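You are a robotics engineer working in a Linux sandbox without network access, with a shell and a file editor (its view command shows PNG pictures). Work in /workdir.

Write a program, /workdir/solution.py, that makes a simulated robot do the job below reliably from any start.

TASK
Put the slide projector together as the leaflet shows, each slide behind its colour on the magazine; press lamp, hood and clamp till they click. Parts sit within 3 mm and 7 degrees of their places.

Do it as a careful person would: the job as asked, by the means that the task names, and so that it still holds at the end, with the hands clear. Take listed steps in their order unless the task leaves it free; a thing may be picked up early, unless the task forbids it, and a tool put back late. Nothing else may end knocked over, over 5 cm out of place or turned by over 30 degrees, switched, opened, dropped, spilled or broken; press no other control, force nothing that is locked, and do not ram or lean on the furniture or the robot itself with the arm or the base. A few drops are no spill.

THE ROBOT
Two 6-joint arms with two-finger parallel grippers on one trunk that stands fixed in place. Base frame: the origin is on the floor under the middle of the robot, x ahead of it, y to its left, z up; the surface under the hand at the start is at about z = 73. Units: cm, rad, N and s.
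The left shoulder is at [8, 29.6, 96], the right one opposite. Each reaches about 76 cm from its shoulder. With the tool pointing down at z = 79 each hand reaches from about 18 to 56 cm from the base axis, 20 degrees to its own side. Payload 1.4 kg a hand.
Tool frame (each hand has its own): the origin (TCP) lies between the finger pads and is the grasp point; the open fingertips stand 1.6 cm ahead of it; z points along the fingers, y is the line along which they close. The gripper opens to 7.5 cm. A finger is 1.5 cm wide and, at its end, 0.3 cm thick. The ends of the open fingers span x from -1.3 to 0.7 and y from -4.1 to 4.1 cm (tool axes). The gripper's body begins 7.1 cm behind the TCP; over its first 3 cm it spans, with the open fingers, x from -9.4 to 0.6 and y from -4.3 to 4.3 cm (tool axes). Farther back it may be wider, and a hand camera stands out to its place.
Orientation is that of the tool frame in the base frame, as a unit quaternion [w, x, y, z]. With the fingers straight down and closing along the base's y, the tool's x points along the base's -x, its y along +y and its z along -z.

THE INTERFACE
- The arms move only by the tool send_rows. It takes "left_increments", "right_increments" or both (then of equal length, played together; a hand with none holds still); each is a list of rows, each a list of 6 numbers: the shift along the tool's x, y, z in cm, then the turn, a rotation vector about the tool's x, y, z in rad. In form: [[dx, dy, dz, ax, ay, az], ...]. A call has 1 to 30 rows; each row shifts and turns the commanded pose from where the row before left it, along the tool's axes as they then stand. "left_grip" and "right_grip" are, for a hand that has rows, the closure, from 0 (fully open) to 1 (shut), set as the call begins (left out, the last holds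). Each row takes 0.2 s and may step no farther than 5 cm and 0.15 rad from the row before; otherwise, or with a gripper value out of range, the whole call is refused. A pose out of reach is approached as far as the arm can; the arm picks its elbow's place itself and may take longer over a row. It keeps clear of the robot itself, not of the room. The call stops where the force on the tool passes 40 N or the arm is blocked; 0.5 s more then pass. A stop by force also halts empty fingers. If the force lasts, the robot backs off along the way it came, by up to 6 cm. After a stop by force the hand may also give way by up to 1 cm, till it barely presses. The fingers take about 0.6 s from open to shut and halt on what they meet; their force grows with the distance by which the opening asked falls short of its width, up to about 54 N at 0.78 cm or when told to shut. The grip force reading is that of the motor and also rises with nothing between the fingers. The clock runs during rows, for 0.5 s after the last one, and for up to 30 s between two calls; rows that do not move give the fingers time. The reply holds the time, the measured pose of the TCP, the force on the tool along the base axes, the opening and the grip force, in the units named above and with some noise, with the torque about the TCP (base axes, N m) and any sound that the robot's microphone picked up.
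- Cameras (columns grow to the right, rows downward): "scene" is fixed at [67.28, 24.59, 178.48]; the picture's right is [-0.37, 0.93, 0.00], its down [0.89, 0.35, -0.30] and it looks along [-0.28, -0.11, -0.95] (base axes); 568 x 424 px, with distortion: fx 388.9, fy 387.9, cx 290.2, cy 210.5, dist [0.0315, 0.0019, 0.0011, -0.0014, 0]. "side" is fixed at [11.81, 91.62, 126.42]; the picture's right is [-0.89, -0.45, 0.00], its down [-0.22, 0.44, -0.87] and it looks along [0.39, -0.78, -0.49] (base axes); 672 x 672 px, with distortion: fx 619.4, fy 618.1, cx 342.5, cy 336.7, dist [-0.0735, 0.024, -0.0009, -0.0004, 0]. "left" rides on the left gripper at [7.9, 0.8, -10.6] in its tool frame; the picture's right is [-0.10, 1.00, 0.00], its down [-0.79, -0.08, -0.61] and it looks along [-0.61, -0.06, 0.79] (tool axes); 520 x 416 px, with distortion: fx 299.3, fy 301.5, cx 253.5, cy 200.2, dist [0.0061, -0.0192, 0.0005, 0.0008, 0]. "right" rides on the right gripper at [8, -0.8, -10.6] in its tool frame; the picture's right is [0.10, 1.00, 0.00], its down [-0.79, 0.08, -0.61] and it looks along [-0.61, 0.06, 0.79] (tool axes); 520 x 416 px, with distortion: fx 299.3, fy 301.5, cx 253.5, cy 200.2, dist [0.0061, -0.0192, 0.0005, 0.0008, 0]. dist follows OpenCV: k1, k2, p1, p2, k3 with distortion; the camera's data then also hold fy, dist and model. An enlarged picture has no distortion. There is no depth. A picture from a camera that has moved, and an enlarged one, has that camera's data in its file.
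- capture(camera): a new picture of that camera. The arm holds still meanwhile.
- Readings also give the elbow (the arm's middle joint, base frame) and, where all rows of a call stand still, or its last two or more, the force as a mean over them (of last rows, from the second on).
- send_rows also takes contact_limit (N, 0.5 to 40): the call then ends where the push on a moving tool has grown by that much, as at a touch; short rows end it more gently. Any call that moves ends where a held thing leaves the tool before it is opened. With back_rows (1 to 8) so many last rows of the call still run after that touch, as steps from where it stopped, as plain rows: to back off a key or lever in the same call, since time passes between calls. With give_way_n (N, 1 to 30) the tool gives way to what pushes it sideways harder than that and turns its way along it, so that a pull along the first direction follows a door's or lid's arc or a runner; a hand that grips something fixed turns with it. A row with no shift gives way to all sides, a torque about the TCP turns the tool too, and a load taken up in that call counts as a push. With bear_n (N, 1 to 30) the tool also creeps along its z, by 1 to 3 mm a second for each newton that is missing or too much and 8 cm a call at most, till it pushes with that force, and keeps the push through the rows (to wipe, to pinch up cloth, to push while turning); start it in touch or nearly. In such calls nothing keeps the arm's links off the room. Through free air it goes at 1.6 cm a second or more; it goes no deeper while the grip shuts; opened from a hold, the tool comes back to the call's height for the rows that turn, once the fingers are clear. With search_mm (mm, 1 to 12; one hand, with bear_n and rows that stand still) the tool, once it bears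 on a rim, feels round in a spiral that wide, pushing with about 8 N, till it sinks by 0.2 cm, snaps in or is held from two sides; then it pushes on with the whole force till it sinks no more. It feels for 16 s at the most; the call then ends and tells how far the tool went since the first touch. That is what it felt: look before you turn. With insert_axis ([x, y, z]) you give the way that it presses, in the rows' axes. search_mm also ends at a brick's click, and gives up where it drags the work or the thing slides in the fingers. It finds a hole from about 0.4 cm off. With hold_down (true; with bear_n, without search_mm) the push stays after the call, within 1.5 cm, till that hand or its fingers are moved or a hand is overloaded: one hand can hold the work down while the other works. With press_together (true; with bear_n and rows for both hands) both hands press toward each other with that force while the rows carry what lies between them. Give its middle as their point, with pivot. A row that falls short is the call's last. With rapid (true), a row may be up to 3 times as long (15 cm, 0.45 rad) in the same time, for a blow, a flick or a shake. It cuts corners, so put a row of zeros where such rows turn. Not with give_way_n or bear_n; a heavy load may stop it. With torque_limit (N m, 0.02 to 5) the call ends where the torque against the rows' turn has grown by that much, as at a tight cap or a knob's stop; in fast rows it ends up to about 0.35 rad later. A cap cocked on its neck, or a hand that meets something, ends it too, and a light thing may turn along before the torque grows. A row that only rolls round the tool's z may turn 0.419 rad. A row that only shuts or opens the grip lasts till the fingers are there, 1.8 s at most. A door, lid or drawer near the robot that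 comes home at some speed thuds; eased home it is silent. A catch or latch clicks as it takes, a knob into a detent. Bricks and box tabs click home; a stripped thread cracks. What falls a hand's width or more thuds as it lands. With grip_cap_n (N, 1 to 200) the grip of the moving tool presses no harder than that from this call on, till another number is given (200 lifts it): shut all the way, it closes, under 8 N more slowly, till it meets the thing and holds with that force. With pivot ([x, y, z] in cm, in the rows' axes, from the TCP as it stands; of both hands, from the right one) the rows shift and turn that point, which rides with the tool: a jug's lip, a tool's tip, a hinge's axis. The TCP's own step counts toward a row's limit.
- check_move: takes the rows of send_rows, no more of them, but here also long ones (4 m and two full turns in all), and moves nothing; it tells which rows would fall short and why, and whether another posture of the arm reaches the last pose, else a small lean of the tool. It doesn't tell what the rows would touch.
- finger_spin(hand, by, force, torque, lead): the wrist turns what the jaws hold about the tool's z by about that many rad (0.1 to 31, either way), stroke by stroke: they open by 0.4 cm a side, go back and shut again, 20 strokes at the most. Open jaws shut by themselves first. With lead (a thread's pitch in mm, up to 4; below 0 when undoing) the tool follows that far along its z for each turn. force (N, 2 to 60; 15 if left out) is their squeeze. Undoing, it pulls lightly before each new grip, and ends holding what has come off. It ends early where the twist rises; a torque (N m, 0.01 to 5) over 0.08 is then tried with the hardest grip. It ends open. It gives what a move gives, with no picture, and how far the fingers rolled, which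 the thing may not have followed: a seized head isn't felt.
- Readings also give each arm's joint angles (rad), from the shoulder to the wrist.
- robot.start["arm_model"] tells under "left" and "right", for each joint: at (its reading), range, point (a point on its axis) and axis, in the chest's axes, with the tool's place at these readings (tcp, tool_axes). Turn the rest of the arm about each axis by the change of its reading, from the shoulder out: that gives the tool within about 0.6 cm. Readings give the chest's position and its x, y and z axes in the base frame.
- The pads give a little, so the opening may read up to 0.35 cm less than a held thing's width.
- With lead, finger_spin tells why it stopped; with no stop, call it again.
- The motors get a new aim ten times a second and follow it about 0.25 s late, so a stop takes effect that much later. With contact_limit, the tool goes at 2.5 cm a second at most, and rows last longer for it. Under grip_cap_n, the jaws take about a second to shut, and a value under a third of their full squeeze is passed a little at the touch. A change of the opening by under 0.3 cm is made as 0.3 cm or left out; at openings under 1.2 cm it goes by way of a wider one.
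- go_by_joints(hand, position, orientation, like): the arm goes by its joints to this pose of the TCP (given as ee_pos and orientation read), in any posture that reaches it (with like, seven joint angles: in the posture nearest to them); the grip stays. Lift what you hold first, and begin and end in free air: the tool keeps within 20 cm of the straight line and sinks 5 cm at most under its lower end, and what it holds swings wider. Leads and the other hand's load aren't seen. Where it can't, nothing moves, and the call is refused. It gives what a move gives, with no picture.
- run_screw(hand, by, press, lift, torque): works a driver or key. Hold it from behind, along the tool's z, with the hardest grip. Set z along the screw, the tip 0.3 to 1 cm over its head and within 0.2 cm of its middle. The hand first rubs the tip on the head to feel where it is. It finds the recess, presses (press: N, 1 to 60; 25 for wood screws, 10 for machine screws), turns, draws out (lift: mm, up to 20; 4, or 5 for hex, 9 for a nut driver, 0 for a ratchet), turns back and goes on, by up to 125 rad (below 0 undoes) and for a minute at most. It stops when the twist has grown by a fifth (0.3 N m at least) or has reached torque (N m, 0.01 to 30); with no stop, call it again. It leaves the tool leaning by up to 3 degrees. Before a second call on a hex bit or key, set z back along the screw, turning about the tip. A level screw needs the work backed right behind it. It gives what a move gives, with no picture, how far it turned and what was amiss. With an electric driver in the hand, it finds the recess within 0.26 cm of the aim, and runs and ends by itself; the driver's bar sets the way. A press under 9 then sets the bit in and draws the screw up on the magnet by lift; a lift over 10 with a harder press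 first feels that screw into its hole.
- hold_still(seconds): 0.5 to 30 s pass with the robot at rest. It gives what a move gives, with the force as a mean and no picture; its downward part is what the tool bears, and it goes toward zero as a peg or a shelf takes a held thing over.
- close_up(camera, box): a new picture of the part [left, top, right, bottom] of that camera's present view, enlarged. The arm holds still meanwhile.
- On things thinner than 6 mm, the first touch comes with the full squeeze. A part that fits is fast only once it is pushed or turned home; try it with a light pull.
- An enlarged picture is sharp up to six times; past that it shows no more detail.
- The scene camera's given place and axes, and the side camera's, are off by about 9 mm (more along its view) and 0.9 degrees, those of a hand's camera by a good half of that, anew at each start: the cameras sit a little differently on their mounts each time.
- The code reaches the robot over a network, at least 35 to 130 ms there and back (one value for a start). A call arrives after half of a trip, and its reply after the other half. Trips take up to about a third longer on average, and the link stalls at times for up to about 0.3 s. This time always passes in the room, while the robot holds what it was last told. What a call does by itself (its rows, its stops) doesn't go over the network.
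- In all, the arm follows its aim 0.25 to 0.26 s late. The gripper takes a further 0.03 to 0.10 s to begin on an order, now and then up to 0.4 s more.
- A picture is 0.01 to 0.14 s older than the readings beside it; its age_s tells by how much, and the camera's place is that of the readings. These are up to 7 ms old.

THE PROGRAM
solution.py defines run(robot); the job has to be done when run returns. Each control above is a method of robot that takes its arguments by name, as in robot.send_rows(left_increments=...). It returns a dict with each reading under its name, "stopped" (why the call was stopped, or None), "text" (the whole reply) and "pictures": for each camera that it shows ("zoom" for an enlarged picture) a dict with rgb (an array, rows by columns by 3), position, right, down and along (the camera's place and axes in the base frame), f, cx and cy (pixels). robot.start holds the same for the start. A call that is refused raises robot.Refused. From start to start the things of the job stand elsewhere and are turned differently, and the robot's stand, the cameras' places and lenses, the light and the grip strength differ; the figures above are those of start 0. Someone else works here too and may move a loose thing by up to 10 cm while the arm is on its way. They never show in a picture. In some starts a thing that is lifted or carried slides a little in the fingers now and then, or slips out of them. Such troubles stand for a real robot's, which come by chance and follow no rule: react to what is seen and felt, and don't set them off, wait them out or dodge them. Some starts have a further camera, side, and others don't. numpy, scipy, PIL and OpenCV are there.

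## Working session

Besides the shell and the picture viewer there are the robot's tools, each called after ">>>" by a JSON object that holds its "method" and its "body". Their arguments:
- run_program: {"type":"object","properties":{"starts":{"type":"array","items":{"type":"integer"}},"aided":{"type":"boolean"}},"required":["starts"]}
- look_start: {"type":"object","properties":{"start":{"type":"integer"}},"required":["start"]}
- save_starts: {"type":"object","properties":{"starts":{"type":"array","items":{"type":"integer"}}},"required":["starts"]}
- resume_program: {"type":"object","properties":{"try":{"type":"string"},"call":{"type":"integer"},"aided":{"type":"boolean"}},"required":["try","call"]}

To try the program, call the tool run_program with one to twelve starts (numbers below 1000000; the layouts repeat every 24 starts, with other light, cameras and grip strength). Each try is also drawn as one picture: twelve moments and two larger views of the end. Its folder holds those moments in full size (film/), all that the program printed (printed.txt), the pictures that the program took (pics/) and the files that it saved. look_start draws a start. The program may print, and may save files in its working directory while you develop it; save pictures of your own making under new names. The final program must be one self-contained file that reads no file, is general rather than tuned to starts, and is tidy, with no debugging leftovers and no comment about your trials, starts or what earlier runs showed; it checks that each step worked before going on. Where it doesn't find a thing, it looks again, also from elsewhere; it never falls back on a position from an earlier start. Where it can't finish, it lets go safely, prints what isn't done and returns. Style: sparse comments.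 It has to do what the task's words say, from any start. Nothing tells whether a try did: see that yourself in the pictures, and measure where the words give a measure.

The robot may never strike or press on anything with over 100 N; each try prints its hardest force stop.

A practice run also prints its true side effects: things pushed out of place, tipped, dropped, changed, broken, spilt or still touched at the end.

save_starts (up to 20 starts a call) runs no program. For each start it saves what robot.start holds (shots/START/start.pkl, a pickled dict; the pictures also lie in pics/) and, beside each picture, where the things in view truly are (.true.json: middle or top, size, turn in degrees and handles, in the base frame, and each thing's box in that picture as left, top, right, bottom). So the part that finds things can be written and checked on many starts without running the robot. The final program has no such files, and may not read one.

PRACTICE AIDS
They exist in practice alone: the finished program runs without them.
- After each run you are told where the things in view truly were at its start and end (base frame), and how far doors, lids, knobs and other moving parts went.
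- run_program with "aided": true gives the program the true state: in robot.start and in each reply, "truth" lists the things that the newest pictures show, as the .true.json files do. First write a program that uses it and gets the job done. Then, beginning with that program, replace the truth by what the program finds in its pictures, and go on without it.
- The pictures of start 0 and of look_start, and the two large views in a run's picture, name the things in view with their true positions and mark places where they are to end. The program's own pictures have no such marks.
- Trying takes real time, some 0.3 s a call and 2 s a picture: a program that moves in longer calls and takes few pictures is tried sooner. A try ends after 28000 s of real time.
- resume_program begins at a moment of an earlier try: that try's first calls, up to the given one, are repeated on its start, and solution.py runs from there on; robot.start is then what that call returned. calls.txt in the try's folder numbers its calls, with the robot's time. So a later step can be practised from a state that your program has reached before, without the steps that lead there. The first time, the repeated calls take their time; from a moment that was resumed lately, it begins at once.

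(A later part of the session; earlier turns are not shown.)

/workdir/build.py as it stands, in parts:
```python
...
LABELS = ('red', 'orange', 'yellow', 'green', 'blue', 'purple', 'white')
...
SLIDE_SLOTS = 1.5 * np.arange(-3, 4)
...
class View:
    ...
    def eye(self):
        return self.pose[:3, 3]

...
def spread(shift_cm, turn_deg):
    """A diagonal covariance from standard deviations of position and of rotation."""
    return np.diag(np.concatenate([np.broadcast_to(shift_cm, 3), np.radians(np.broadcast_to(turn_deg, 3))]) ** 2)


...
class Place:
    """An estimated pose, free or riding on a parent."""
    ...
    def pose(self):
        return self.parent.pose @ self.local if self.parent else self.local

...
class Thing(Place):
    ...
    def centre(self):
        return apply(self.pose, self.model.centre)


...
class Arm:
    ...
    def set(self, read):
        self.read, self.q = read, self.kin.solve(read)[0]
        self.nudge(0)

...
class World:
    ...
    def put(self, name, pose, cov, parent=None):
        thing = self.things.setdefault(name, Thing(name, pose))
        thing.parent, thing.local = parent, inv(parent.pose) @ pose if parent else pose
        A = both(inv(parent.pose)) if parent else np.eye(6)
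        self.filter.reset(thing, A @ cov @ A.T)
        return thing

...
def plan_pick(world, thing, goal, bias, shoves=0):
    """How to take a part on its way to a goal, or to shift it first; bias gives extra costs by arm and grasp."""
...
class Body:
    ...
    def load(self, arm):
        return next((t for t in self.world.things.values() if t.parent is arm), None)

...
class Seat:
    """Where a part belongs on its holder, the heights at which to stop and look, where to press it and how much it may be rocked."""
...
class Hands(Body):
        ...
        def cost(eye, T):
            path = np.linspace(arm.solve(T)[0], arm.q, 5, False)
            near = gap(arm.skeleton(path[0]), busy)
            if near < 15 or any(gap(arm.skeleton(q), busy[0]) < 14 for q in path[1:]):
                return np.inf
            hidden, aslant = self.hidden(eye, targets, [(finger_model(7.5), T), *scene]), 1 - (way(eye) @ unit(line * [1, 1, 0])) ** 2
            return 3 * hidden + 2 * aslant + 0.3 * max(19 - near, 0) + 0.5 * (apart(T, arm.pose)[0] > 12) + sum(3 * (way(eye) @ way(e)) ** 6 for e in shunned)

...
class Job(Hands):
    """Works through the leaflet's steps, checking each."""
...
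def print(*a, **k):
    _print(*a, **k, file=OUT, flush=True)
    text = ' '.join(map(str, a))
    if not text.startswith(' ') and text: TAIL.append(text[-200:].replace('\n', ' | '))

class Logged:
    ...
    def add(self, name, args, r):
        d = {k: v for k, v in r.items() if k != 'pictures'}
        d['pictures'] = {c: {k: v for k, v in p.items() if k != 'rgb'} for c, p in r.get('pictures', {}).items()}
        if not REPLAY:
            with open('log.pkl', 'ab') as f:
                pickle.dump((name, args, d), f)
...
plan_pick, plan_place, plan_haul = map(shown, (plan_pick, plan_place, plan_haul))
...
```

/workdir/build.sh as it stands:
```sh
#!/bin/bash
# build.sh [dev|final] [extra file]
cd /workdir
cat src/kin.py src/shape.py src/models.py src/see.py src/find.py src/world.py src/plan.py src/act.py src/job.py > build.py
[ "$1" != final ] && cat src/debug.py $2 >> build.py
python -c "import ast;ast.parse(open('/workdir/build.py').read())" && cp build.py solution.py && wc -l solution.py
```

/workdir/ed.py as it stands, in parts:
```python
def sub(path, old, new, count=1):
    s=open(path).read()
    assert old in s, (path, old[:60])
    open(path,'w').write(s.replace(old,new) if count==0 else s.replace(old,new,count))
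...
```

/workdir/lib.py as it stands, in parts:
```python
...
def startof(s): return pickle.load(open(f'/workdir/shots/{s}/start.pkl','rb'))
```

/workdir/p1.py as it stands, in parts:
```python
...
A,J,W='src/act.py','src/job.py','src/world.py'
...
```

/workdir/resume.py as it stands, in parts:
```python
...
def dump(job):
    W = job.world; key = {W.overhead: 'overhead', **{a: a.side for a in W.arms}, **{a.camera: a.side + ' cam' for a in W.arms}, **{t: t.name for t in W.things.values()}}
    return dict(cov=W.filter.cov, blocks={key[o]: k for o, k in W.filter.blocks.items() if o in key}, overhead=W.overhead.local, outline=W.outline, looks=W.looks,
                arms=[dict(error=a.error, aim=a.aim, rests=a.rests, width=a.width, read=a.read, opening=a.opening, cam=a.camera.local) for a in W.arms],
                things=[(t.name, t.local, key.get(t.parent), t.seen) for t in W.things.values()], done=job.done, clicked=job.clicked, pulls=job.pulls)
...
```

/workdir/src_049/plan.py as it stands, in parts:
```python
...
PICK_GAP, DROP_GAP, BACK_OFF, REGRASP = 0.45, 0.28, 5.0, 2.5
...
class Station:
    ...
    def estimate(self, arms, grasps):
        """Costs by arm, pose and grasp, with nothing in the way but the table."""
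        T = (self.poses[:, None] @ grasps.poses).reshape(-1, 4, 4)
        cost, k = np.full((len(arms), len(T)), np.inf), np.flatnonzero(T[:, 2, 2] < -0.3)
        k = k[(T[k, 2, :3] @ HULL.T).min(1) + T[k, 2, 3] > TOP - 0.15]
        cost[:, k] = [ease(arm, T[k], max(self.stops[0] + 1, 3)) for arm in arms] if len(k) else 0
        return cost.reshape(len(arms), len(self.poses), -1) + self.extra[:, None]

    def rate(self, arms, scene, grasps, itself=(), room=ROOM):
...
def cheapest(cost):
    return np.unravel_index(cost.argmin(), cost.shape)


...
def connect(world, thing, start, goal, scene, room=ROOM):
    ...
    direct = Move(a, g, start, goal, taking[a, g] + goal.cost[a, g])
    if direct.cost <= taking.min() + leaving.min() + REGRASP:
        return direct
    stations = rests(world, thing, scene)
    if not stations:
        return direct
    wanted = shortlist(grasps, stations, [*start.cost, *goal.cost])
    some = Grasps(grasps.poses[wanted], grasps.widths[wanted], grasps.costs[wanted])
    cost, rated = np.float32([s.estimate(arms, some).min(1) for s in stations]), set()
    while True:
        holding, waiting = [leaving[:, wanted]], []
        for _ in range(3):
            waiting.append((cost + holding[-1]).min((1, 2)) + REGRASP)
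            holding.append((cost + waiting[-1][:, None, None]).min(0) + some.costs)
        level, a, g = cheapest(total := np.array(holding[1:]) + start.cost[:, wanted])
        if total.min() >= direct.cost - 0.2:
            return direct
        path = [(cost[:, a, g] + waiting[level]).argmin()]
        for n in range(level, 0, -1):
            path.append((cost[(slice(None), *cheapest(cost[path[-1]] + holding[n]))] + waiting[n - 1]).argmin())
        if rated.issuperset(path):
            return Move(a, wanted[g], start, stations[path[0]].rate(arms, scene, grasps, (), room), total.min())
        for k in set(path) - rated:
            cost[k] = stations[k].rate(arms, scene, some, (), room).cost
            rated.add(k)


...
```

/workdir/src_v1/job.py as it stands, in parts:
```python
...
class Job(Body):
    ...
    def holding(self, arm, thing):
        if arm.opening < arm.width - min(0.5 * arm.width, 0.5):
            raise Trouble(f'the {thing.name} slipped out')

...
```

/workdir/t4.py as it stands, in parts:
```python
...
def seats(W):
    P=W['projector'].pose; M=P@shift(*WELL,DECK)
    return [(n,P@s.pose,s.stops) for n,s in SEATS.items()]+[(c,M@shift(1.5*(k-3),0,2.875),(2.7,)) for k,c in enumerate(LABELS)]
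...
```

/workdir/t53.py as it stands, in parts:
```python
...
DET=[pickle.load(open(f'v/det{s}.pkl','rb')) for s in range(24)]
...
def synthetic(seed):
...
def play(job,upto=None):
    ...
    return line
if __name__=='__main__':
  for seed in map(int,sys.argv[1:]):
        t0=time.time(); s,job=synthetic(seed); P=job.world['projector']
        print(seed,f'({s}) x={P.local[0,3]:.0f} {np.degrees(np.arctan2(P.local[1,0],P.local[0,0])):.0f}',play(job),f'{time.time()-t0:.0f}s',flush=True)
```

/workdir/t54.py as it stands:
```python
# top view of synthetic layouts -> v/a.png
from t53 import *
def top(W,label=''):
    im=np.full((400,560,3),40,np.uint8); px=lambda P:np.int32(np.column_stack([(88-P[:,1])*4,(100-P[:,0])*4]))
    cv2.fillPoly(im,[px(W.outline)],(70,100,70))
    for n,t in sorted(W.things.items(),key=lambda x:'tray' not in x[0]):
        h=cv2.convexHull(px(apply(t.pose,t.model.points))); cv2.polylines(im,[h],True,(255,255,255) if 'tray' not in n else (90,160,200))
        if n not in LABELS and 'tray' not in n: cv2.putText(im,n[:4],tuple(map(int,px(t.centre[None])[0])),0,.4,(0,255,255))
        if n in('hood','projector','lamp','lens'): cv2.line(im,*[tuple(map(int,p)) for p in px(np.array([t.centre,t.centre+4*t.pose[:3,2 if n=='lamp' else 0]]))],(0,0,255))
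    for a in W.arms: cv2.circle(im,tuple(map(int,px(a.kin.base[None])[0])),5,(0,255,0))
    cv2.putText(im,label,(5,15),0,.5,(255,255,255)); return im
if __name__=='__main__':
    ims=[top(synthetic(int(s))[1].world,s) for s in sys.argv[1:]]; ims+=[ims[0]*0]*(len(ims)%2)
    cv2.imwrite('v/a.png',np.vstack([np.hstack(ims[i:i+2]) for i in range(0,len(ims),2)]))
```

>>> {"method": "run_program", "body": {"starts": [0,2,5,7,12,17]}}

```text
start 0: the program ran to its end; ended at 2637 s after 1286 calls; force stops 0; side effects: proj clamp on the floor; proj slide yellow on the floor; picture: runs/051_start0/film.png
truly, at the start (base frame, cm): slide projector middle [50.6, 14.5, 77.8], turned -94.0 degrees; lamp mirror middle [39.3, 53.4, 76.3], turned -93.0 degrees; condenser middle [49.9, 51.7, 76.3], turned 49.0 degrees; heat filter middle [38.6, 38.4, 76.3], turned -93.0 degrees; condenser middle [44.2, 51.8, 76.3], turned 1.0 degrees; projection lens middle [57.4, -8.5, 76.3], turned -91.0 degrees; slide magazine middle [47.4, -12.6, 75.1], turned -91.0 degrees; green slide middle [37.4, -12.2, 76.3], turned -91.0 degrees; red slide middle [37.5, -3.2, 76.3], turned -91.0 degrees; white slide middle [37.3, -21.2, 76.3], turned -91.0 degrees; blue slide middle [37.4, -15.2, 76.3], turned -91.0 degrees; yellow slide middle [37.5, -9.2, 76.3], turned -91.0 degrees; purple slide middle [37.4, -18.2, 76.3], turned -91.0 degrees; orange slide middle [37.5, -6.2, 76.3], turned -91.0 degrees; projector lamp middle [61.5, 29.6, 74.1], turned 106.0 degrees; lamp hood middle [58.4, 47.9, 78.1], turned -93.0 degrees
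truly, at the end (base frame, cm): slide projector middle [41.0, 13.4, 77.8], turned -91.0 degrees; lamp mirror middle [45.3, 24.3, 79.3], turned -92.0 degrees; condenser middle [45.1, 18.4, 79.3], turned 89.0 degrees; heat filter middle [45.1, 16.1, 79.3], turned 88.0 degrees; condenser middle [45.1, 13.9, 79.3], turned -91.0 degrees; projection lens middle [44.8, 4.5, 79.3], turned -91.0 degrees; slide magazine middle [36.2, 11.8, 77.3], turned -91.0 degrees; green slide middle [36.3, 17.0, 78.9], turned -91.0 degrees; red slide middle [37.7, -0.7, 75.6], turned -91.0 degrees; white slide middle [36.2, 14.0, 78.9], turned 89.0 degrees; blue slide middle [36.3, 12.6, 78.9], turned 89.0 degrees; yellow slide middle [28.7, -20.5, 0.2], turned 95.0 degrees; purple slide middle [36.2, 9.6, 78.9], turned -91.0 degrees; orange slide middle [36.2, 8.0, 78.9], turned -92.0 degrees; projector lamp middle [45.2, 21.4, 79.0], turned 45.0 degrees; lamp hood middle [45.2, 19.1, 80.3], turned -91.0 degrees
GAVE UP the clamp is nowhere to be seen 739
GAVE UP the red is nowhere to be seen 947
GAVE UP the yellow is nowhere to be seen 1211
cpu 486 calls 1286

start 2: the program ran to its end; ended at 2483 s after 1076 calls; force stops 0; side effects: proj clamp on the floor; proj slide red on the floor; proj slide white on the floor; proj slide blue on the floor; picture: runs/051_start2/film.png
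truly, at the start (base frame, cm): slide projector middle [46.5, -2.1, 77.8], turned -92.0 degrees; lamp mirror middle [33.0, 31.9, 76.3], turned -89.0 degrees; condenser middle [44.6, 26.5, 76.3], turned 40.0 degrees; heat filter middle [33.4, 16.9, 76.3], turned -89.0 degrees; condenser middle [39.4, 22.8, 76.3], turned -172.0 degrees; projection lens middle [53.8, -29.6, 76.3], turned -94.0 degrees; slide magazine middle [43.5, -33.1, 75.1], turned -94.0 degrees; green slide middle [33.6, -32.0, 76.3], turned -94.0 degrees; red slide middle [34.3, -23.0, 76.3], turned -94.0 degrees; white slide middle [32.9, -41.0, 76.3], turned -94.0 degrees; blue slide middle [33.4, -35.0, 76.3], turned -94.0 degrees; yellow slide middle [33.8, -29.0, 76.3], turned -94.0 degrees; purple slide middle [33.1, -38.0, 76.3], turned -94.0 degrees; orange slide middle [34.1, -26.0, 76.3], turned -94.0 degrees; projector lamp middle [30.0, 4.7, 74.1], turned -95.0 degrees; lamp hood middle [57.6, 25.6, 78.1], turned 0.0 degrees
truly, at the end (base frame, cm): slide projector middle [46.5, -2.1, 77.8], turned -92.0 degrees; lamp mirror middle [51.0, 8.7, 79.3], turned -92.0 degrees; condenser middle [50.6, -1.7, 79.3], turned 88.0 degrees; heat filter middle [50.7, 0.5, 79.3], turned 87.0 degrees; condenser middle [50.8, 2.7, 79.3], turned 88.0 degrees; projection lens middle [50.1, -11.3, 79.3], turned -92.0 degrees; slide magazine middle [41.7, -3.7, 77.3], turned -92.0 degrees; green slide middle [41.9, 1.6, 78.9], turned -92.0 degrees; red slide middle [43.2, -12.1, 0.2], turned -68.0 degrees; white slide middle [10.1, -47.2, 0.2], turned 70.0 degrees; blue slide middle [-5.3, -27.9, 0.2], turned 85.0 degrees; yellow slide middle [41.7, -4.5, 78.9], turned 88.0 degrees; purple slide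 middle [41.6, -5.9, 78.9], turned -91.0 degrees; orange slide middle [41.6, -7.4, 78.9], turned -92.0 degrees; projector lamp middle [50.9, 5.8, 79.0], turned -11.0 degrees; lamp hood middle [50.8, 3.5, 80.3], turned -93.0 degrees
solution.py:2708: RuntimeWarning: invalid value encountered in arccos
  tilt = lambda st: np.degrees(np.arccos(-st.tool(m.a, m.g)[0][2, 2])) if hasattr(st, 'best') and np.isfinite(m.cost) else 0
GAVE UP the clamp is nowhere to be seen 608
GAVE UP the red is nowhere to be seen 743
GAVE UP the white is nowhere to be seen 809
GAVE UP the blue is nowhere to be seen 873
cpu 471 calls 1076

start 5: the program ran to its end; ended at 5068 s after 2267 calls; force stops 0; side effects: none; picture: runs/051_start5/film.png
truly, at the start (base frame, cm): slide projector middle [59.3, 7.2, 77.8], turned -89.0 degrees; lamp mirror middle [49.0, 42.5, 76.3], turned -90.0 degrees; condenser middle [56.6, 34.1, 76.3], turned -4.0 degrees; heat filter middle [49.0, 27.5, 76.3], turned -90.0 degrees; condenser middle [49.2, 49.8, 73.7], turned -56.0 degrees; projection lens middle [67.8, -17.7, 76.3], turned -91.0 degrees; slide magazine middle [57.8, -21.8, 75.1], turned -91.0 degrees; green slide middle [47.8, -21.4, 76.3], turned -91.0 degrees; red slide middle [47.9, -12.4, 76.3], turned -91.0 degrees; white slide middle [47.7, -30.4, 76.3], turned -91.0 degrees; blue slide middle [47.8, -24.4, 76.3], turned -91.0 degrees; yellow slide middle [47.8, -18.4, 76.3], turned -91.0 degrees; purple slide middle [47.7, -27.4, 76.3], turned -91.0 degrees; orange slide middle [47.9, -15.4, 76.3], turned -91.0 degrees; projector lamp middle [56.0, 26.9, 74.9], turned 98.0 degrees; lamp hood middle [76.1, 38.3, 78.0], turned -128.0 degrees
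truly, at the end (base frame, cm): slide projector middle [50.4, 5.6, 77.8], turned -88.0 degrees; lamp mirror middle [54.0, 16.7, 79.3], turned -88.0 degrees; condenser middle [54.2, 10.7, 79.3], turned -88.0 degrees; heat filter middle [54.3, 8.5, 79.3], turned -88.0 degrees; condenser middle [54.3, 6.3, 79.3], turned -88.0 degrees; projection lens middle [54.7, -3.2, 79.3], turned -89.0 degrees; slide magazine middle [45.7, 3.7, 77.3], turned -88.0 degrees; green slide middle [45.5, 9.0, 78.9], turned -88.0 degrees; red slide middle [49.0, 27.4, 76.3], turned -90.0 degrees; white slide middle [46.0, 5.0, 77.8], turned -178.0 degrees; blue slide middle [46.0, -9.7, 73.6], turned -88.0 degrees; yellow slide middle [46.4, -13.3, 76.3], turned -89.0 degrees; purple slide middle [45.8, 1.5, 78.9], turned -88.0 degrees; orange slide middle [45.9, 0.0, 78.9], turned -88.0 degrees; projector lamp middle [54.1, 13.8, 79.0], turned -177.0 degrees; lamp hood middle [54.2, 11.5, 80.3], turned -88.0 degrees
GAVE UP the red could not be fitted 1064
GAVE UP the white is nowhere to be seen 1134
GAVE UP the blue is nowhere to be seen 1205
GAVE UP the yellow could not be fitted 2176
cpu 810 calls 2267

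start 7: the program ran to its end; ended at 3393 s after 1439 calls; force stops 0; side effects: none; picture: runs/051_start7/film.png
truly, at the start (base frame, cm): slide projector middle [55.7, 4.2, 77.8], turned -29.0 degrees; lamp mirror middle [45.1, 42.4, 76.3], turned -92.0 degrees; condenser middle [55.6, 42.6, 76.3], turned -33.0 degrees; heat filter middle [44.5, 27.4, 76.3], turned -92.0 degrees; condenser middle [53.0, 36.5, 76.3], turned -115.0 degrees; projection lens middle [63.6, -18.9, 76.3], turned -89.0 degrees; slide magazine middle [54.5, -20.7, 75.1], turned 89.0 degrees; green slide middle [43.7, -23.1, 76.3], turned -89.0 degrees; red slide middle [43.6, -14.1, 76.3], turned -89.0 degrees; white slide middle [43.9, -32.1, 76.3], turned -89.0 degrees; blue slide middle [43.8, -26.1, 76.3], turned -89.0 degrees; yellow slide middle [43.7, -20.1, 76.3], turned -89.0 degrees; purple slide middle [43.8, -29.1, 76.3], turned -89.0 degrees; orange slide middle [43.7, -17.1, 76.3], turned -89.0 degrees; projector lamp middle [50.1, 29.5, 74.9], turned 33.0 degrees; lamp hood middle [69.3, 36.7, 78.1], turned -28.0 degrees
truly, at the end (base frame, cm): slide projector middle [47.8, 11.7, 77.8], turned -22.0 degrees; lamp mirror middle [39.1, 19.6, 79.3], turned -22.0 degrees; condenser middle [44.7, 17.3, 79.3], turned 158.0 degrees; heat filter middle [46.7, 16.5, 79.3], turned -22.0 degrees; condenser middle [48.7, 15.7, 79.3], turned 158.0 degrees; projection lens middle [57.5, 12.1, 79.3], turned -21.0 degrees; slide magazine middle [47.6, 6.6, 77.3], turned -22.0 degrees; green slide middle [42.7, 8.5, 78.9], turned -22.0 degrees; red slide middle [44.1, 7.9, 78.9], turned -22.0 degrees; white slide middle [45.4, 7.4, 78.9], turned 158.0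 degrees; blue slide middle [46.9, 6.8, 78.9], turned 158.0 degrees; yellow slide middle [48.3, 6.3, 78.9], turned -22.0 degrees; purple slide middle [49.6, 5.7, 78.9], turned -22.0 degrees; orange slide middle [51.0, 5.2, 78.9], turned -22.0 degrees; projector lamp middle [41.8, 18.5, 79.0], turned -154.0 degrees; lamp hood middle [43.9, 17.6, 80.3], turned -22.0 degrees
solution.py:2708: RuntimeWarning: invalid value encountered in arccos
  tilt = lambda st: np.degrees(np.arccos(-st.tool(m.a, m.g)[0][2, 2])) if hasattr(st, 'best') and np.isfinite(m.cost) else 0
GAVE UP the mirror could not be fitted 296
cpu 770 calls 1439

start 12: the program ran to its end; ended at 2506 s after 1109 calls; force stops 0; side effects: proj lens on the floor; proj slide white on the floor; picture: runs/051_start12/film.png
truly, at the start (base frame, cm): slide projector middle [46.1, 6.8, 77.8], turned -85.0 degrees; lamp mirror middle [33.5, 42.1, 76.3], turned -84.0 degrees; condenser middle [43.7, 43.1, 76.3], turned -39.0 degrees; heat filter middle [35.1, 27.2, 76.3], turned -84.0 degrees; condenser middle [41.9, 31.7, 76.3], turned -144.0 degrees; projection lens middle [57.8, -8.3, 75.2], turned 4.0 degrees; slide magazine middle [42.0, -23.7, 75.1], turned -97.0 degrees; green slide middle [32.1, -22.2, 76.3], turned -97.0 degrees; red slide middle [33.2, -13.2, 76.3], turned -97.0 degrees; white slide middle [30.9, -31.1, 76.3], turned -97.0 degrees; blue slide middle [31.7, -25.1, 76.3], turned -97.0 degrees; yellow slide middle [32.5, -19.2, 76.3], turned -97.0 degrees; purple slide middle [31.3, -28.1, 76.3], turned -97.0 degrees; orange slide middle [32.9, -16.2, 76.3], turned -97.0 degrees; projector lamp middle [47.0, 27.4, 74.9], turned 115.0 degrees; lamp hood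 middle [53.2, 36.6, 78.1], turned -84.0 degrees
truly, at the end (base frame, cm): slide projector middle [46.1, 6.8, 77.8], turned -85.0 degrees; lamp mirror middle [49.1, 18.1, 79.3], turned -85.0 degrees; condenser middle [50.1, 7.7, 79.3], turned -85.0 degrees; heat filter middle [49.9, 9.9, 79.3], turned 95.0 degrees; condenser middle [49.7, 12.1, 79.3], turned -85.0 degrees; projection lens middle [77.8, -52.8, 2.2], turned -31.0 degrees; slide magazine middle [41.5, 4.6, 77.3], turned -84.0 degrees; green slide middle [41.0, 9.9, 78.9], turned -84.0 degrees; red slide middle [41.2, 8.4, 78.9], turned -84.0 degrees; white slide middle [-27.3, -44.5, 0.2], turned -85.0 degrees; blue slide middle [41.5, 5.4, 78.9], turned -84.0 degrees; yellow slide middle [41.6, 3.9, 78.9], turned 96.0 degrees; purple slide middle [41.7, 2.4, 78.9], turned -84.0 degrees; orange slide middle [41.8, 0.9, 78.9], turned -84.0 degrees; projector lamp middle [49.4, 15.2, 79.0], turned 145.0 degrees; lamp hood middle [49.6, 12.9, 80.3], turned -85.0 degrees
GAVE UP the lens is nowhere to be seen 503
GAVE UP the white could not be fitted 917
cpu 470 calls 1109

start 17: the program ran to its end; ended at 3016 s after 1352 calls; force stops 0; side effects: proj clamp on the floor; picture: runs/051_start17/film.png
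truly, at the start (base frame, cm): slide projector middle [53.3, 8.3, 77.8], turned -93.0 degrees; lamp mirror middle [37.8, 48.1, 76.3], turned -88.0 degrees; condenser middle [51.9, 49.9, 76.3], turned 55.0 degrees; heat filter middle [38.3, 33.1, 76.3], turned -88.0 degrees; condenser middle [53.6, 37.4, 76.3], turned 118.0 degrees; projection lens middle [59.0, -14.1, 76.3], turned -90.0 degrees; slide magazine middle [49.0, -18.3, 75.1], turned -90.0 degrees; green slide middle [39.0, -18.0, 76.3], turned -90.0 degrees; red slide middle [39.0, -9.0, 76.3], turned -90.0 degrees; white slide middle [39.0, -27.0, 76.3], turned -90.0 degrees; blue slide middle [39.0, -21.0, 76.3], turned -90.0 degrees; yellow slide middle [39.0, -15.0, 76.3], turned -90.0 degrees; purple slide middle [39.0, -24.0, 76.3], turned -90.0 degrees; orange slide middle [39.0, -12.0, 76.3], turned -90.0 degrees; projector lamp middle [35.5, 27.2, 74.1], turned -97.0 degrees; lamp hood middle [64.8, 43.2, 78.0], turned 9.0 degrees
truly, at the end (base frame, cm): slide projector middle [47.2, 7.5, 77.8], turned -94.0 degrees; lamp mirror middle [51.8, 18.2, 79.3], turned -94.0 degrees; condenser middle [51.2, 7.8, 79.3], turned 86.0 degrees; heat filter middle [51.4, 10.0, 79.3], turned -94.0 degrees; condenser middle [51.5, 12.2, 79.3], turned 86.0 degrees; projection lens middle [50.6, -1.7, 79.3], turned -94.0 degrees; slide magazine middle [42.3, 6.0, 77.3], turned -94.0 degrees; green slide middle [42.6, 11.3, 78.9], turned -94.0 degrees; red slide middle [42.5, 9.7, 78.9], turned -93.0 degrees; white slide middle [42.5, 8.3, 78.9], turned -93.0 degrees; blue slide middle [42.4, 6.8, 78.9], turned 86.0 degrees; yellow slide middle [42.2, 5.3, 78.9], turned 86.0 degrees; purple slide middle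 [42.2, 3.8, 78.9], turned -94.0 degrees; orange slide middle [42.1, 2.3, 78.9], turned -94.0 degrees; projector lamp middle [51.7, 15.3, 79.0], turned 8.0 degrees; lamp hood middle [51.5, 13.0, 80.3], turned -93.0 degrees
solution.py:2708: RuntimeWarning: invalid value encountered in arccos
  tilt = lambda st: np.degrees(np.arccos(-st.tool(m.a, m.g)[0][2, 2])) if hasattr(st, 'best') and np.isfinite(m.cost) else 0
GAVE UP the clamp is nowhere to be seen 748
cpu 553 calls 1352
```

```bash
cd /workdir && ./build.sh dev >/dev/null; cat v/o1.txt v/o2.txt > v/t53_b.txt; wc -l < v/t53_b.txt; grep -E '[A-Z]{3}|Error' v/t53_b.txt | cut -c1-200; echo; for s in 0 2 5 7 12 17; do echo "-- $s"; grep -E '^ drop |^ == |GAVE' runs/051_start$s/trace.txt | sed -E 's/ \(call ([0-9]+).*/:\1/; s/  */ /g; s/\] \[.*//; s/\.//g; s/GAVE UP.*/XX/' | tr '\n' ' ' | sed -E 's/ drop [a-z 12]*\[/[/g; s/ == /|/g' | cut -c1-600; echo; done
```

```text
130
204 (5) x=58 -72  lamp:pull[-7  0],5,1, lens:NOWAYs clam:drag6N4,~9,1, 41s
205 (5) x=60 19  lamp:pull[-9  2],5,1, lens:drag4N6,8,2, clam:10,4,1, maga:6,6,6,6,6,6,6,6,6,LONG 48s
207 (22) x=63 -88  lamp:pull[-14   0],3, clam:drag6N5,drag0N5,drag6N2,NOWAYs 46s
210 (22) x=64 -89  lamp:pull[-16   2],6,1, lens:NOWAYs 30s
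211 (22) x=61 167  lamp:pull[-10  -6],5,1, lens:~5, clam:drag6N6,NOWAYs 68s
214 (22) x=62 105  lamp:pull[-12  -2],5,1, hood:~7, maga:7,5,5,5,5,5,5,5,5,LONG 58s
215 (5) x=62 81  lamp:pull[-15   0],5,1, lens:NOWAYs clam:drag6N10,11,8,1, maga:6,5,5,5,5,5,5,5,5,LONG 77s
216 (5) x=63 -90  lamp:pull[-15  -2],drag2N9,5,1, lens:NOWAYs clam:drag6N8,3, 150s
220 (5) x=62 45  lamp:pull[-10   0],4,1, lens:NOWAYs clam:10,6,0, maga:16,8,5,5,5,5,5,5,5,LONG 63s
221 (22) x=61 57  lamp:pull[-9 -2],4,1, hood:~24,13,3, lens:NOWAYs clam:19,9,4,1, 66s
226 (5) x=61 -102  lamp:pull[-10   0],1, hood:drag0N11,pull[-2  0],6,2, clam:NOWAYs 50s
227 (22) x=58 72  lamp:pull[-8 -2],1, clam:NOWAYs 37s
230 (5) x=62 -97  lamp:pull[-15   2],5,1, hood:~5, lens:NOWAYs 28s
232 (5) x=59 19  lamp:pull[-7  2],5,1, hood:~9, lens:~12,3, clam:19,10,4,0, maga:6,6,6,6,6,6,6,6,6,LONG 115s
235 (5) x=60 18  lamp:pull[-8 -2],5,1, hood:~10,1, clam:drag6N10,8,0, maga:6,6,6,6,6,6,6,6,6,LONG 211s
236 (5) x=59 -59  lamp:pull[-6  0],3, hood:~10, lens:NOWAYs clam:9,5,1, 76s
239 (5) x=60 -17  lamp:pull[-9  2],3, lens:NOWAYs clam:15,8,4,0, 165s
244 (5) x=62 -150  lamp:pull[-10  -2],3, lens:NOWAYs 30s
248 (5) x=60 -95  lamp:pull[-13  -2],5,1, lens:NOWAYs clam:drag6N6,15,9,4,0, 43s
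249 (5) x=61 -100  lamp:pull[-11  -2],6,1, hood:22,13,3, lens:NOWAYs clam:~11,0, 31s
251 (22) x=59 33  lamp:pull[-6  2],4,1, clam:drag6N10,15,10,5,1, maga:19,7,5,5,5,5,5,5,5,LONG 66s
335 (7) x=55 -123  lamp:pull[-6  0],drag4N4,9,2, hood:NOWAY 58s

-- 0
|lamp:28 [57 28 82 |mirror:145 [40 53 85 |condenser 1:225 [49 52 83 |condenser 2:274 [45 52 86 |filter:325 [39 38 89 |hood:534 [56 47 87 |lens:608 [54 -7 88 |clamp:663 [ 48 -25 86 XX |magazine:741 [44 -4 87 |green:844 |red:873 [37 -3 85 XX |white:949 [ 37 -22 87 |blue:1054 [37 -3 84 |yellow:1137 [37 -5 85 XX |purple:1213 |orange:1240 |hood:1268 |lens:1270 |magazine:1272 |green:1274 |white:1276 |blue:1278 |purple:1280 |orange:1282 

-- 2
|lamp:25 [29 5 83 |mirror:111 [32 32 88 |condenser 1:156 [46 9 88 |condenser 2:214 [44 27 85 |filter:306 [46 4 87 |hood:404 [52 10 88 |lens:497 [ 53 -30 84 |clamp:545 [ 47 -44 84 XX |magazine:610 [ 42 -20 87 |green:654 |red:679 [ 37 -13 89 XX |white:745 [ 33 -41 88 XX |blue:810 [ 35 -28 85 XX |yellow:875 [ 34 -29 86 |purple:1000 |orange:1029 |hood:1055 |lens:1057 |magazine:1059 |green:1061 |yellow:1065 |purple:1068 |orange:1071 

-- 5
|lamp:26 [55 27 83 |mirror:169 [47 43 86 |condenser 1:227 [55 31 83 |condenser 2:277 [47 50 82 |filter:364 [48 25 89 |hood:411 [74 39 90 |lens:581 [ 67 -17 85 |clamp:630 [ 61 -18 83 |magazine:759 [49 -4 85 |green:808 |red:834 [ 47 -12 87 XX |white:1064 [45 1 84 XX |blue:1136 [46 -9 89 XX |yellow:1207 [ 47 -19 86 XX |purple:2193 |orange:2222 |hood:2248 |lens:2250 |clamp:2252 |magazine:2254 |green:2256 |purple:2260 |orange:2263 

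-- 7
|lamp:25 [49 29 84 |mirror:108 [45 41 88 XX |condenser 1:298 [55 42 84 |condenser 2:374 [53 24 85 |filter:421 [43 27 85 |hood:500 [69 35 90 |lens:620 [ 62 -20 86 |clamp:670 [ 66 -31 83 |magazine:767 [ 54 -22 86 |green:818 |red:848 [ 42 -15 88 |white:1142 [44 -3 85 |blue:1191 [ 42 -20 84 |yellow:1263 [ 44 -21 87 |purple:1363 |orange:1389 |hood:1415 |lens:1417 |clamp:1419 |magazine:1421 |green:1423 |red:1425 |white:1427 |blue:1429 |yellow:1431 |purple:1433 |orange:1435 

-- 12
|lamp:23 [46 27 84 |mirror:106 [44 24 89 |condenser 1:150 [42 31 88 |condenser 2:193 [42 43 85 |filter:266 [34 28 85 |hood:343 [54 37 84 |lens:440 [52 -3 86 XX |clamp:505 [ 57 -32 84 |magazine:589 [ 41 -24 83 |green:636 |red:665 [33 -9 86 |white:741 [ 32 -25 88 XX |blue:917 [39 -3 86 |yellow:960 [ 34 -12 85 |purple:1037 |orange:1063 |hood:1089 |clamp:1091 |magazine:1093 |green:1095 |red:1097 |blue:1099 |yellow:1101 |purple:1103 |orange:1105 

-- 17
|lamp:25 [34 27 83 |mirror:127 [37 48 90 |condenser 1:276 [52 38 87 |condenser 2:324 [51 50 86 |filter:398 [37 33 87 |hood:479 [62 44 86 |lens:585 [ 57 -12 85 |clamp:661 [ 52 -30 84 XX |magazine:750 [ 48 -18 87 |green:799 |red:826 [38 -9 86 |white:874 [41 -2 87 |blue:952 [ 37 -20 84 |yellow:1195 [ 48 -21 87 |purple:1271 |orange:1298 |hood:1323 |lens:1325 |magazine:1327 |green:1329 |red:1333 |white:1336 |blue:1339 |yellow:1342 |purple:1345 |orange:1348 
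```

```bash
cd /workdir && export OMP_NUM_THREADS=1 OPENBLAS_NUM_THREADS=1
cat > t55.py <<'EOF'
# python t55.py seed name : state before a part, pickled for quick reuse
from t53 import *
def before(seed,name):
    s,job=synthetic(seed); W=job.world; f=f'v/syn_{os.environ.get("B","all")}_{seed}_{name}.pkl'
    if not os.path.exists(f):
        play(job,name); pickle.dump((W['projector'].local,job.pulls),open(f,'wb')); return job
    W['projector'].local,job.pulls=pickle.load(open(f,'rb'))
    for n in job.seats:
        if n==name: return job
        W.put(n,W[job.seats[n].holder].pose@job.seats[n].pose,spread(.1,1),W[job.seats[n].holder]); job.done.add(n)
yaw=lambda T: np.degrees(np.arctan2(T[1,0],T[0,0])).round()
if __name__=='__main__':
  name=sys.argv[1]
  for seed in map(int,sys.argv[2:]):
    job=before(seed,name); W=job.world; t=W[name]; print(seed,'P',W['projector'].centre.round(),yaw(W['projector'].pose))
    for k in range(3):
        goal=job.goal(t); m=plan_pick(W,t,goal,0)
        print(' ',type(m).__name__,round(m.cost,1),t.centre.round(1),yaw(t.pose),'goal',goal.cost.min(1).round(1),end=' ')
        if isinstance(m,Stroke): t.local=m.second.pose; print(); continue
        print('start',m.first.cost.min(1).round(1),'direct',(m.first.cost+goal.cost).min(1).round(1),'LR'[m.a],m.g,m.first.grasps.widths[m.g])
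        if m.second is goal or np.isinf(m.cost): break
        t.local=m.second.poses[m.second.best[m.a,m.g]]
EOF
(B=22,5 python t55.py magazine 205 214 & B=22,5 python t54.py 204 210 230 244 226 227; wait)
```

```text
205 P [51.  8. 78.] 19.0
  Move 6.1 [ 57.8 -21.8  75.3] -91.0 goal [0.5 1.7] start [inf 0.1] direct [inf inf] R 273 5.67
  Move 5.9 [ 57.  -22.   75.1] -100.0 goal [0.5 1.7] start [inf  0.] direct [inf inf] R 273 5.67
  Move 5.9 [ 57.  -22.   75.1] -100.0 goal [0.5 1.7] start [inf  0.] direct [inf inf] R 273 5.67
214 P [50.  1. 78.] 105.0
  Move 7.3 [ 58.9 -28.3  75.4] -90.0 goal [1.4 1.2] start [inf 0.1] direct [inf inf] R 1063 0.9
  Move 5.4 [ 59.  -28.   75.1] 60.0 goal [1.2 1. ] start [inf  0.] direct [inf inf] R 96 5.67
  Move 5.4 [ 59.  -28.   75.1] 60.0 goal [1.2 1. ] start [inf  0.] direct [inf inf] R 96 5.67
```

View /workdir/v/a.png

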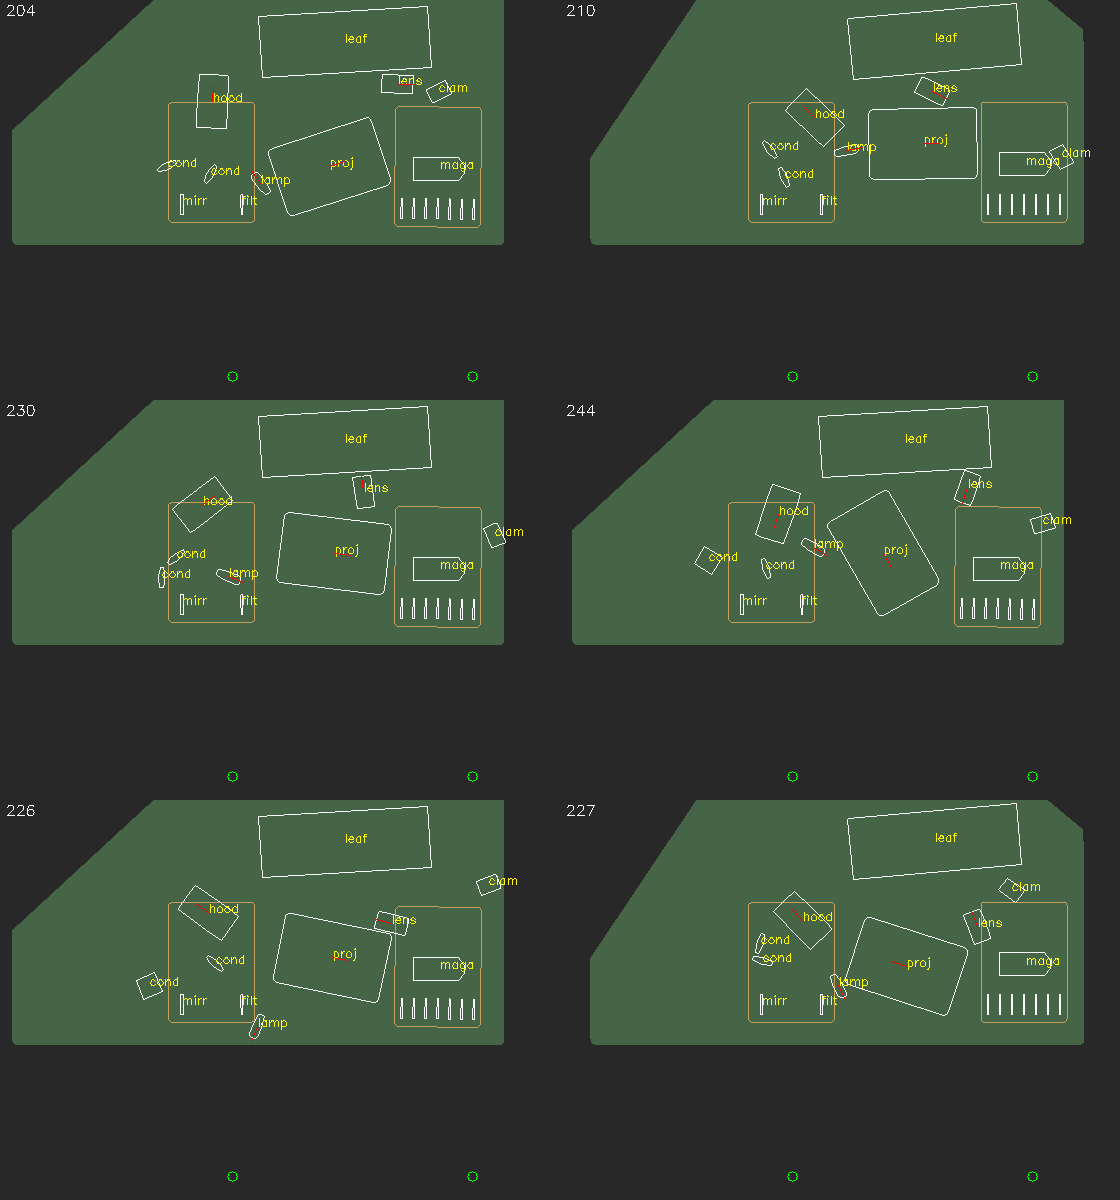

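```bash
cd /workdir && export OMP_NUM_THREADS=1 OPENBLAS_NUM_THREADS=1 && python - <<'EOF'
from ed import *
p='src/plan.py'
sub(p,"""    cost, rated = np.float32([s.estimate(arms, some).min(1) for s in stations]), set()
    while True:""","""    cost, rated = np.float32([s.estimate(arms, some).min(1) for s in stations]), set()
    retaking = cost.copy()
    while True:""")
sub(p,"waiting.append((cost + holding[-1]).min((1, 2)) + REGRASP)","waiting.append((retaking + holding[-1]).min((1, 2)) + REGRASP)")
sub(p,"cheapest(cost[path[-1]] + holding[n])","cheapest(retaking[path[-1]] + holding[n])")
sub(p,"""            cost[k] = stations[k].rate(arms, scene, some, (), room).cost
""","""            cost[k] = stations[k].rate(arms, scene, some, (), room).cost
            retaking[k] = stations[k].rate(arms, scene, some, [(thing.model, stations[k].poses[0])]).cost
""")
EOF
cat > t56.py <<'EOF'
# offline job on the 24 real layouts
from t53 import *
for s in map(int,sys.argv[1:]):
    t0=time.time(); job=Job(type('R',(),{'start':startof(s)})); W=job.world; W.outline=DET[s][1]
    for n,T in DET[s][0].items(): W.put(n,T,spread(.1,1))
    for n in ('mirror','filter',*LABELS): W[n].parent=Place(np.eye(4))
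    job.seats|={c:Seat('magazine',(SLIDE_SLOTS[k],0,2.875),(2.7,)) for k,c in enumerate(LABELS) if k in(0,6)}
    print(s,play(job),f'{time.time()-t0:.0f}s',flush=True)
EOF
(B=22,5 python t55.py magazine 205 215 251 > v/o1.txt & B=22,5 python t55.py magazine 214 220 > v/o2.txt; wait); cat v/o1.txt v/o2.txt; bash all24.sh t56.py | tee v/t56_a.txt
```

```text
205 P [51.  8. 78.] 19.0
  Move 6.4 [ 57.8 -21.8  75.3] -91.0 goal [0.5 1.7] start [inf 0.1] direct [inf 4.8] R 421 0.32
215 P [47.  6. 78.] 81.0
  Move 9.8 [ 57.8 -21.8  75.3] -91.0 goal [0.4 1. ] start [inf 0.1] direct [inf inf] R 360 5.67
  Move 2.1 [ 57.  -22.   80.2] 120.0 goal [0.3 1. ] start [1.4 0.1] direct [ 2. inf] L 357 5.67
251 P [53.  3. 78.] 33.0
  Move inf [ 58.9 -28.3  75.4] -90.0 goal [1.3 inf] start [inf 0.1] direct [inf inf] L 0 5.67
214 P [50.  1. 78.] 105.0
  Move 30.2 [ 58.9 -28.3  75.4] -90.0 goal [1.4 1.2] start [inf 0.1] direct [inf inf] R 1008 0.9
  Move 15.5 [57.  -8.  82.4] -100.0 goal [1.3 1.1] start [0.4 0.2] direct [inf inf] L 959 2.6
  Move 4.8 [59.  46.  79.4] -100.0 goal [1.3 1.1] start [0.2 inf] direct [inf inf] L 362 5.67
220 P [52.  6. 78.] 45.0
  Move inf [ 57.8 -21.8  75.3] -91.0 goal [0.8 inf] start [inf 0.1] direct [inf inf] L 0 5.67
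0  lamp:pull[-11   0],6,1, 18s
1  lamp:pull[-9  0],1, hood:~3, clam:8,4,1, 19s
2  15s
3  lamp:pull[-9  2],5,1, clam:9,4,0, 24s
4  lamp:pull[-8 -2],5,1, clam:11,8,1, 26s
5  lamp:pull[-11  -2],5,1, hood:~14,5,0, 18s
6  lamp:pull[-9 -2],5,1, clam:10,5,1, 34s
7  lamp:pull[-6  4],5,1, clam:11,5,2, 19s
8  8s
9  lamp:pull[-8 -4],3, 11s
10  lamp:pull[-11  -4],6,1, 18s
11  lamp:pull[-8  2],5,1, 16s
12  14s
13  lamp:pull[-7 -4],5,1, clam:15,7,5,1, 58s
14  lamp:pull[-6 -4],3, clam:11,6,1, 21s
15  11s
16  lamp:pull[-9 -2],5,1, hood:~8, 14s
17  lamp:pull[-9  0],4,1, 10s
18  lamp:pull[-11   0],2, hood:~9, clam:8,4,0, 22s
19  17s
20  lamp:pull[-7 -2],5,1, 19s
21  lamp:pull[-7  0],8,4, hood:~5, clam:10,6,1, 26s
22  lamp:pull[-16   0],6,1, lens:drag4N9,2, 24s
23  lamp:pull[-7  4],0, hood:~6, clam:13,5,1, 38s
```

```bash
cd /workdir && export OMP_NUM_THREADS=1 OPENBLAS_NUM_THREADS=1; (B=22,5 python t53.py 205 215 251 235 > v/o1.txt & B=22,5 python t53.py 214 220 232 > v/o2.txt; wait); cat v/o1.txt v/o2.txt
```

```text
205 (5) x=60 19  lamp:pull[-9  2],5,1, lens:drag4N6,8,2, clam:10,4,1, maga:~6, 55s
215 (5) x=62 81  lamp:pull[-15   0],5,1, lens:NOWAYs clam:drag6N10,12,8,1, 59s
251 (22) x=59 33  lamp:pull[-6  2],4,1, clam:drag6N10,15,10,5,1, maga:pull[-1 -2],4, 69s
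235 (5) x=60 18  lamp:pull[-8 -2],5,1, hood:~10,1, clam:drag6N10,8,0, maga:~7, 52s
214 (22) x=62 105  lamp:pull[-12  -2],5,1, hood:~7, maga:30,15,5,1, 47s
220 (5) x=62 45  lamp:pull[-10   0],4,1, lens:NOWAYs clam:10,6,0, maga:pull[0 2],17,9,3, 46s
232 (5) x=59 19  lamp:pull[-7  2],5,1, hood:~9, lens:~12,3, clam:19,10,4,0, maga:~6, 114s
```

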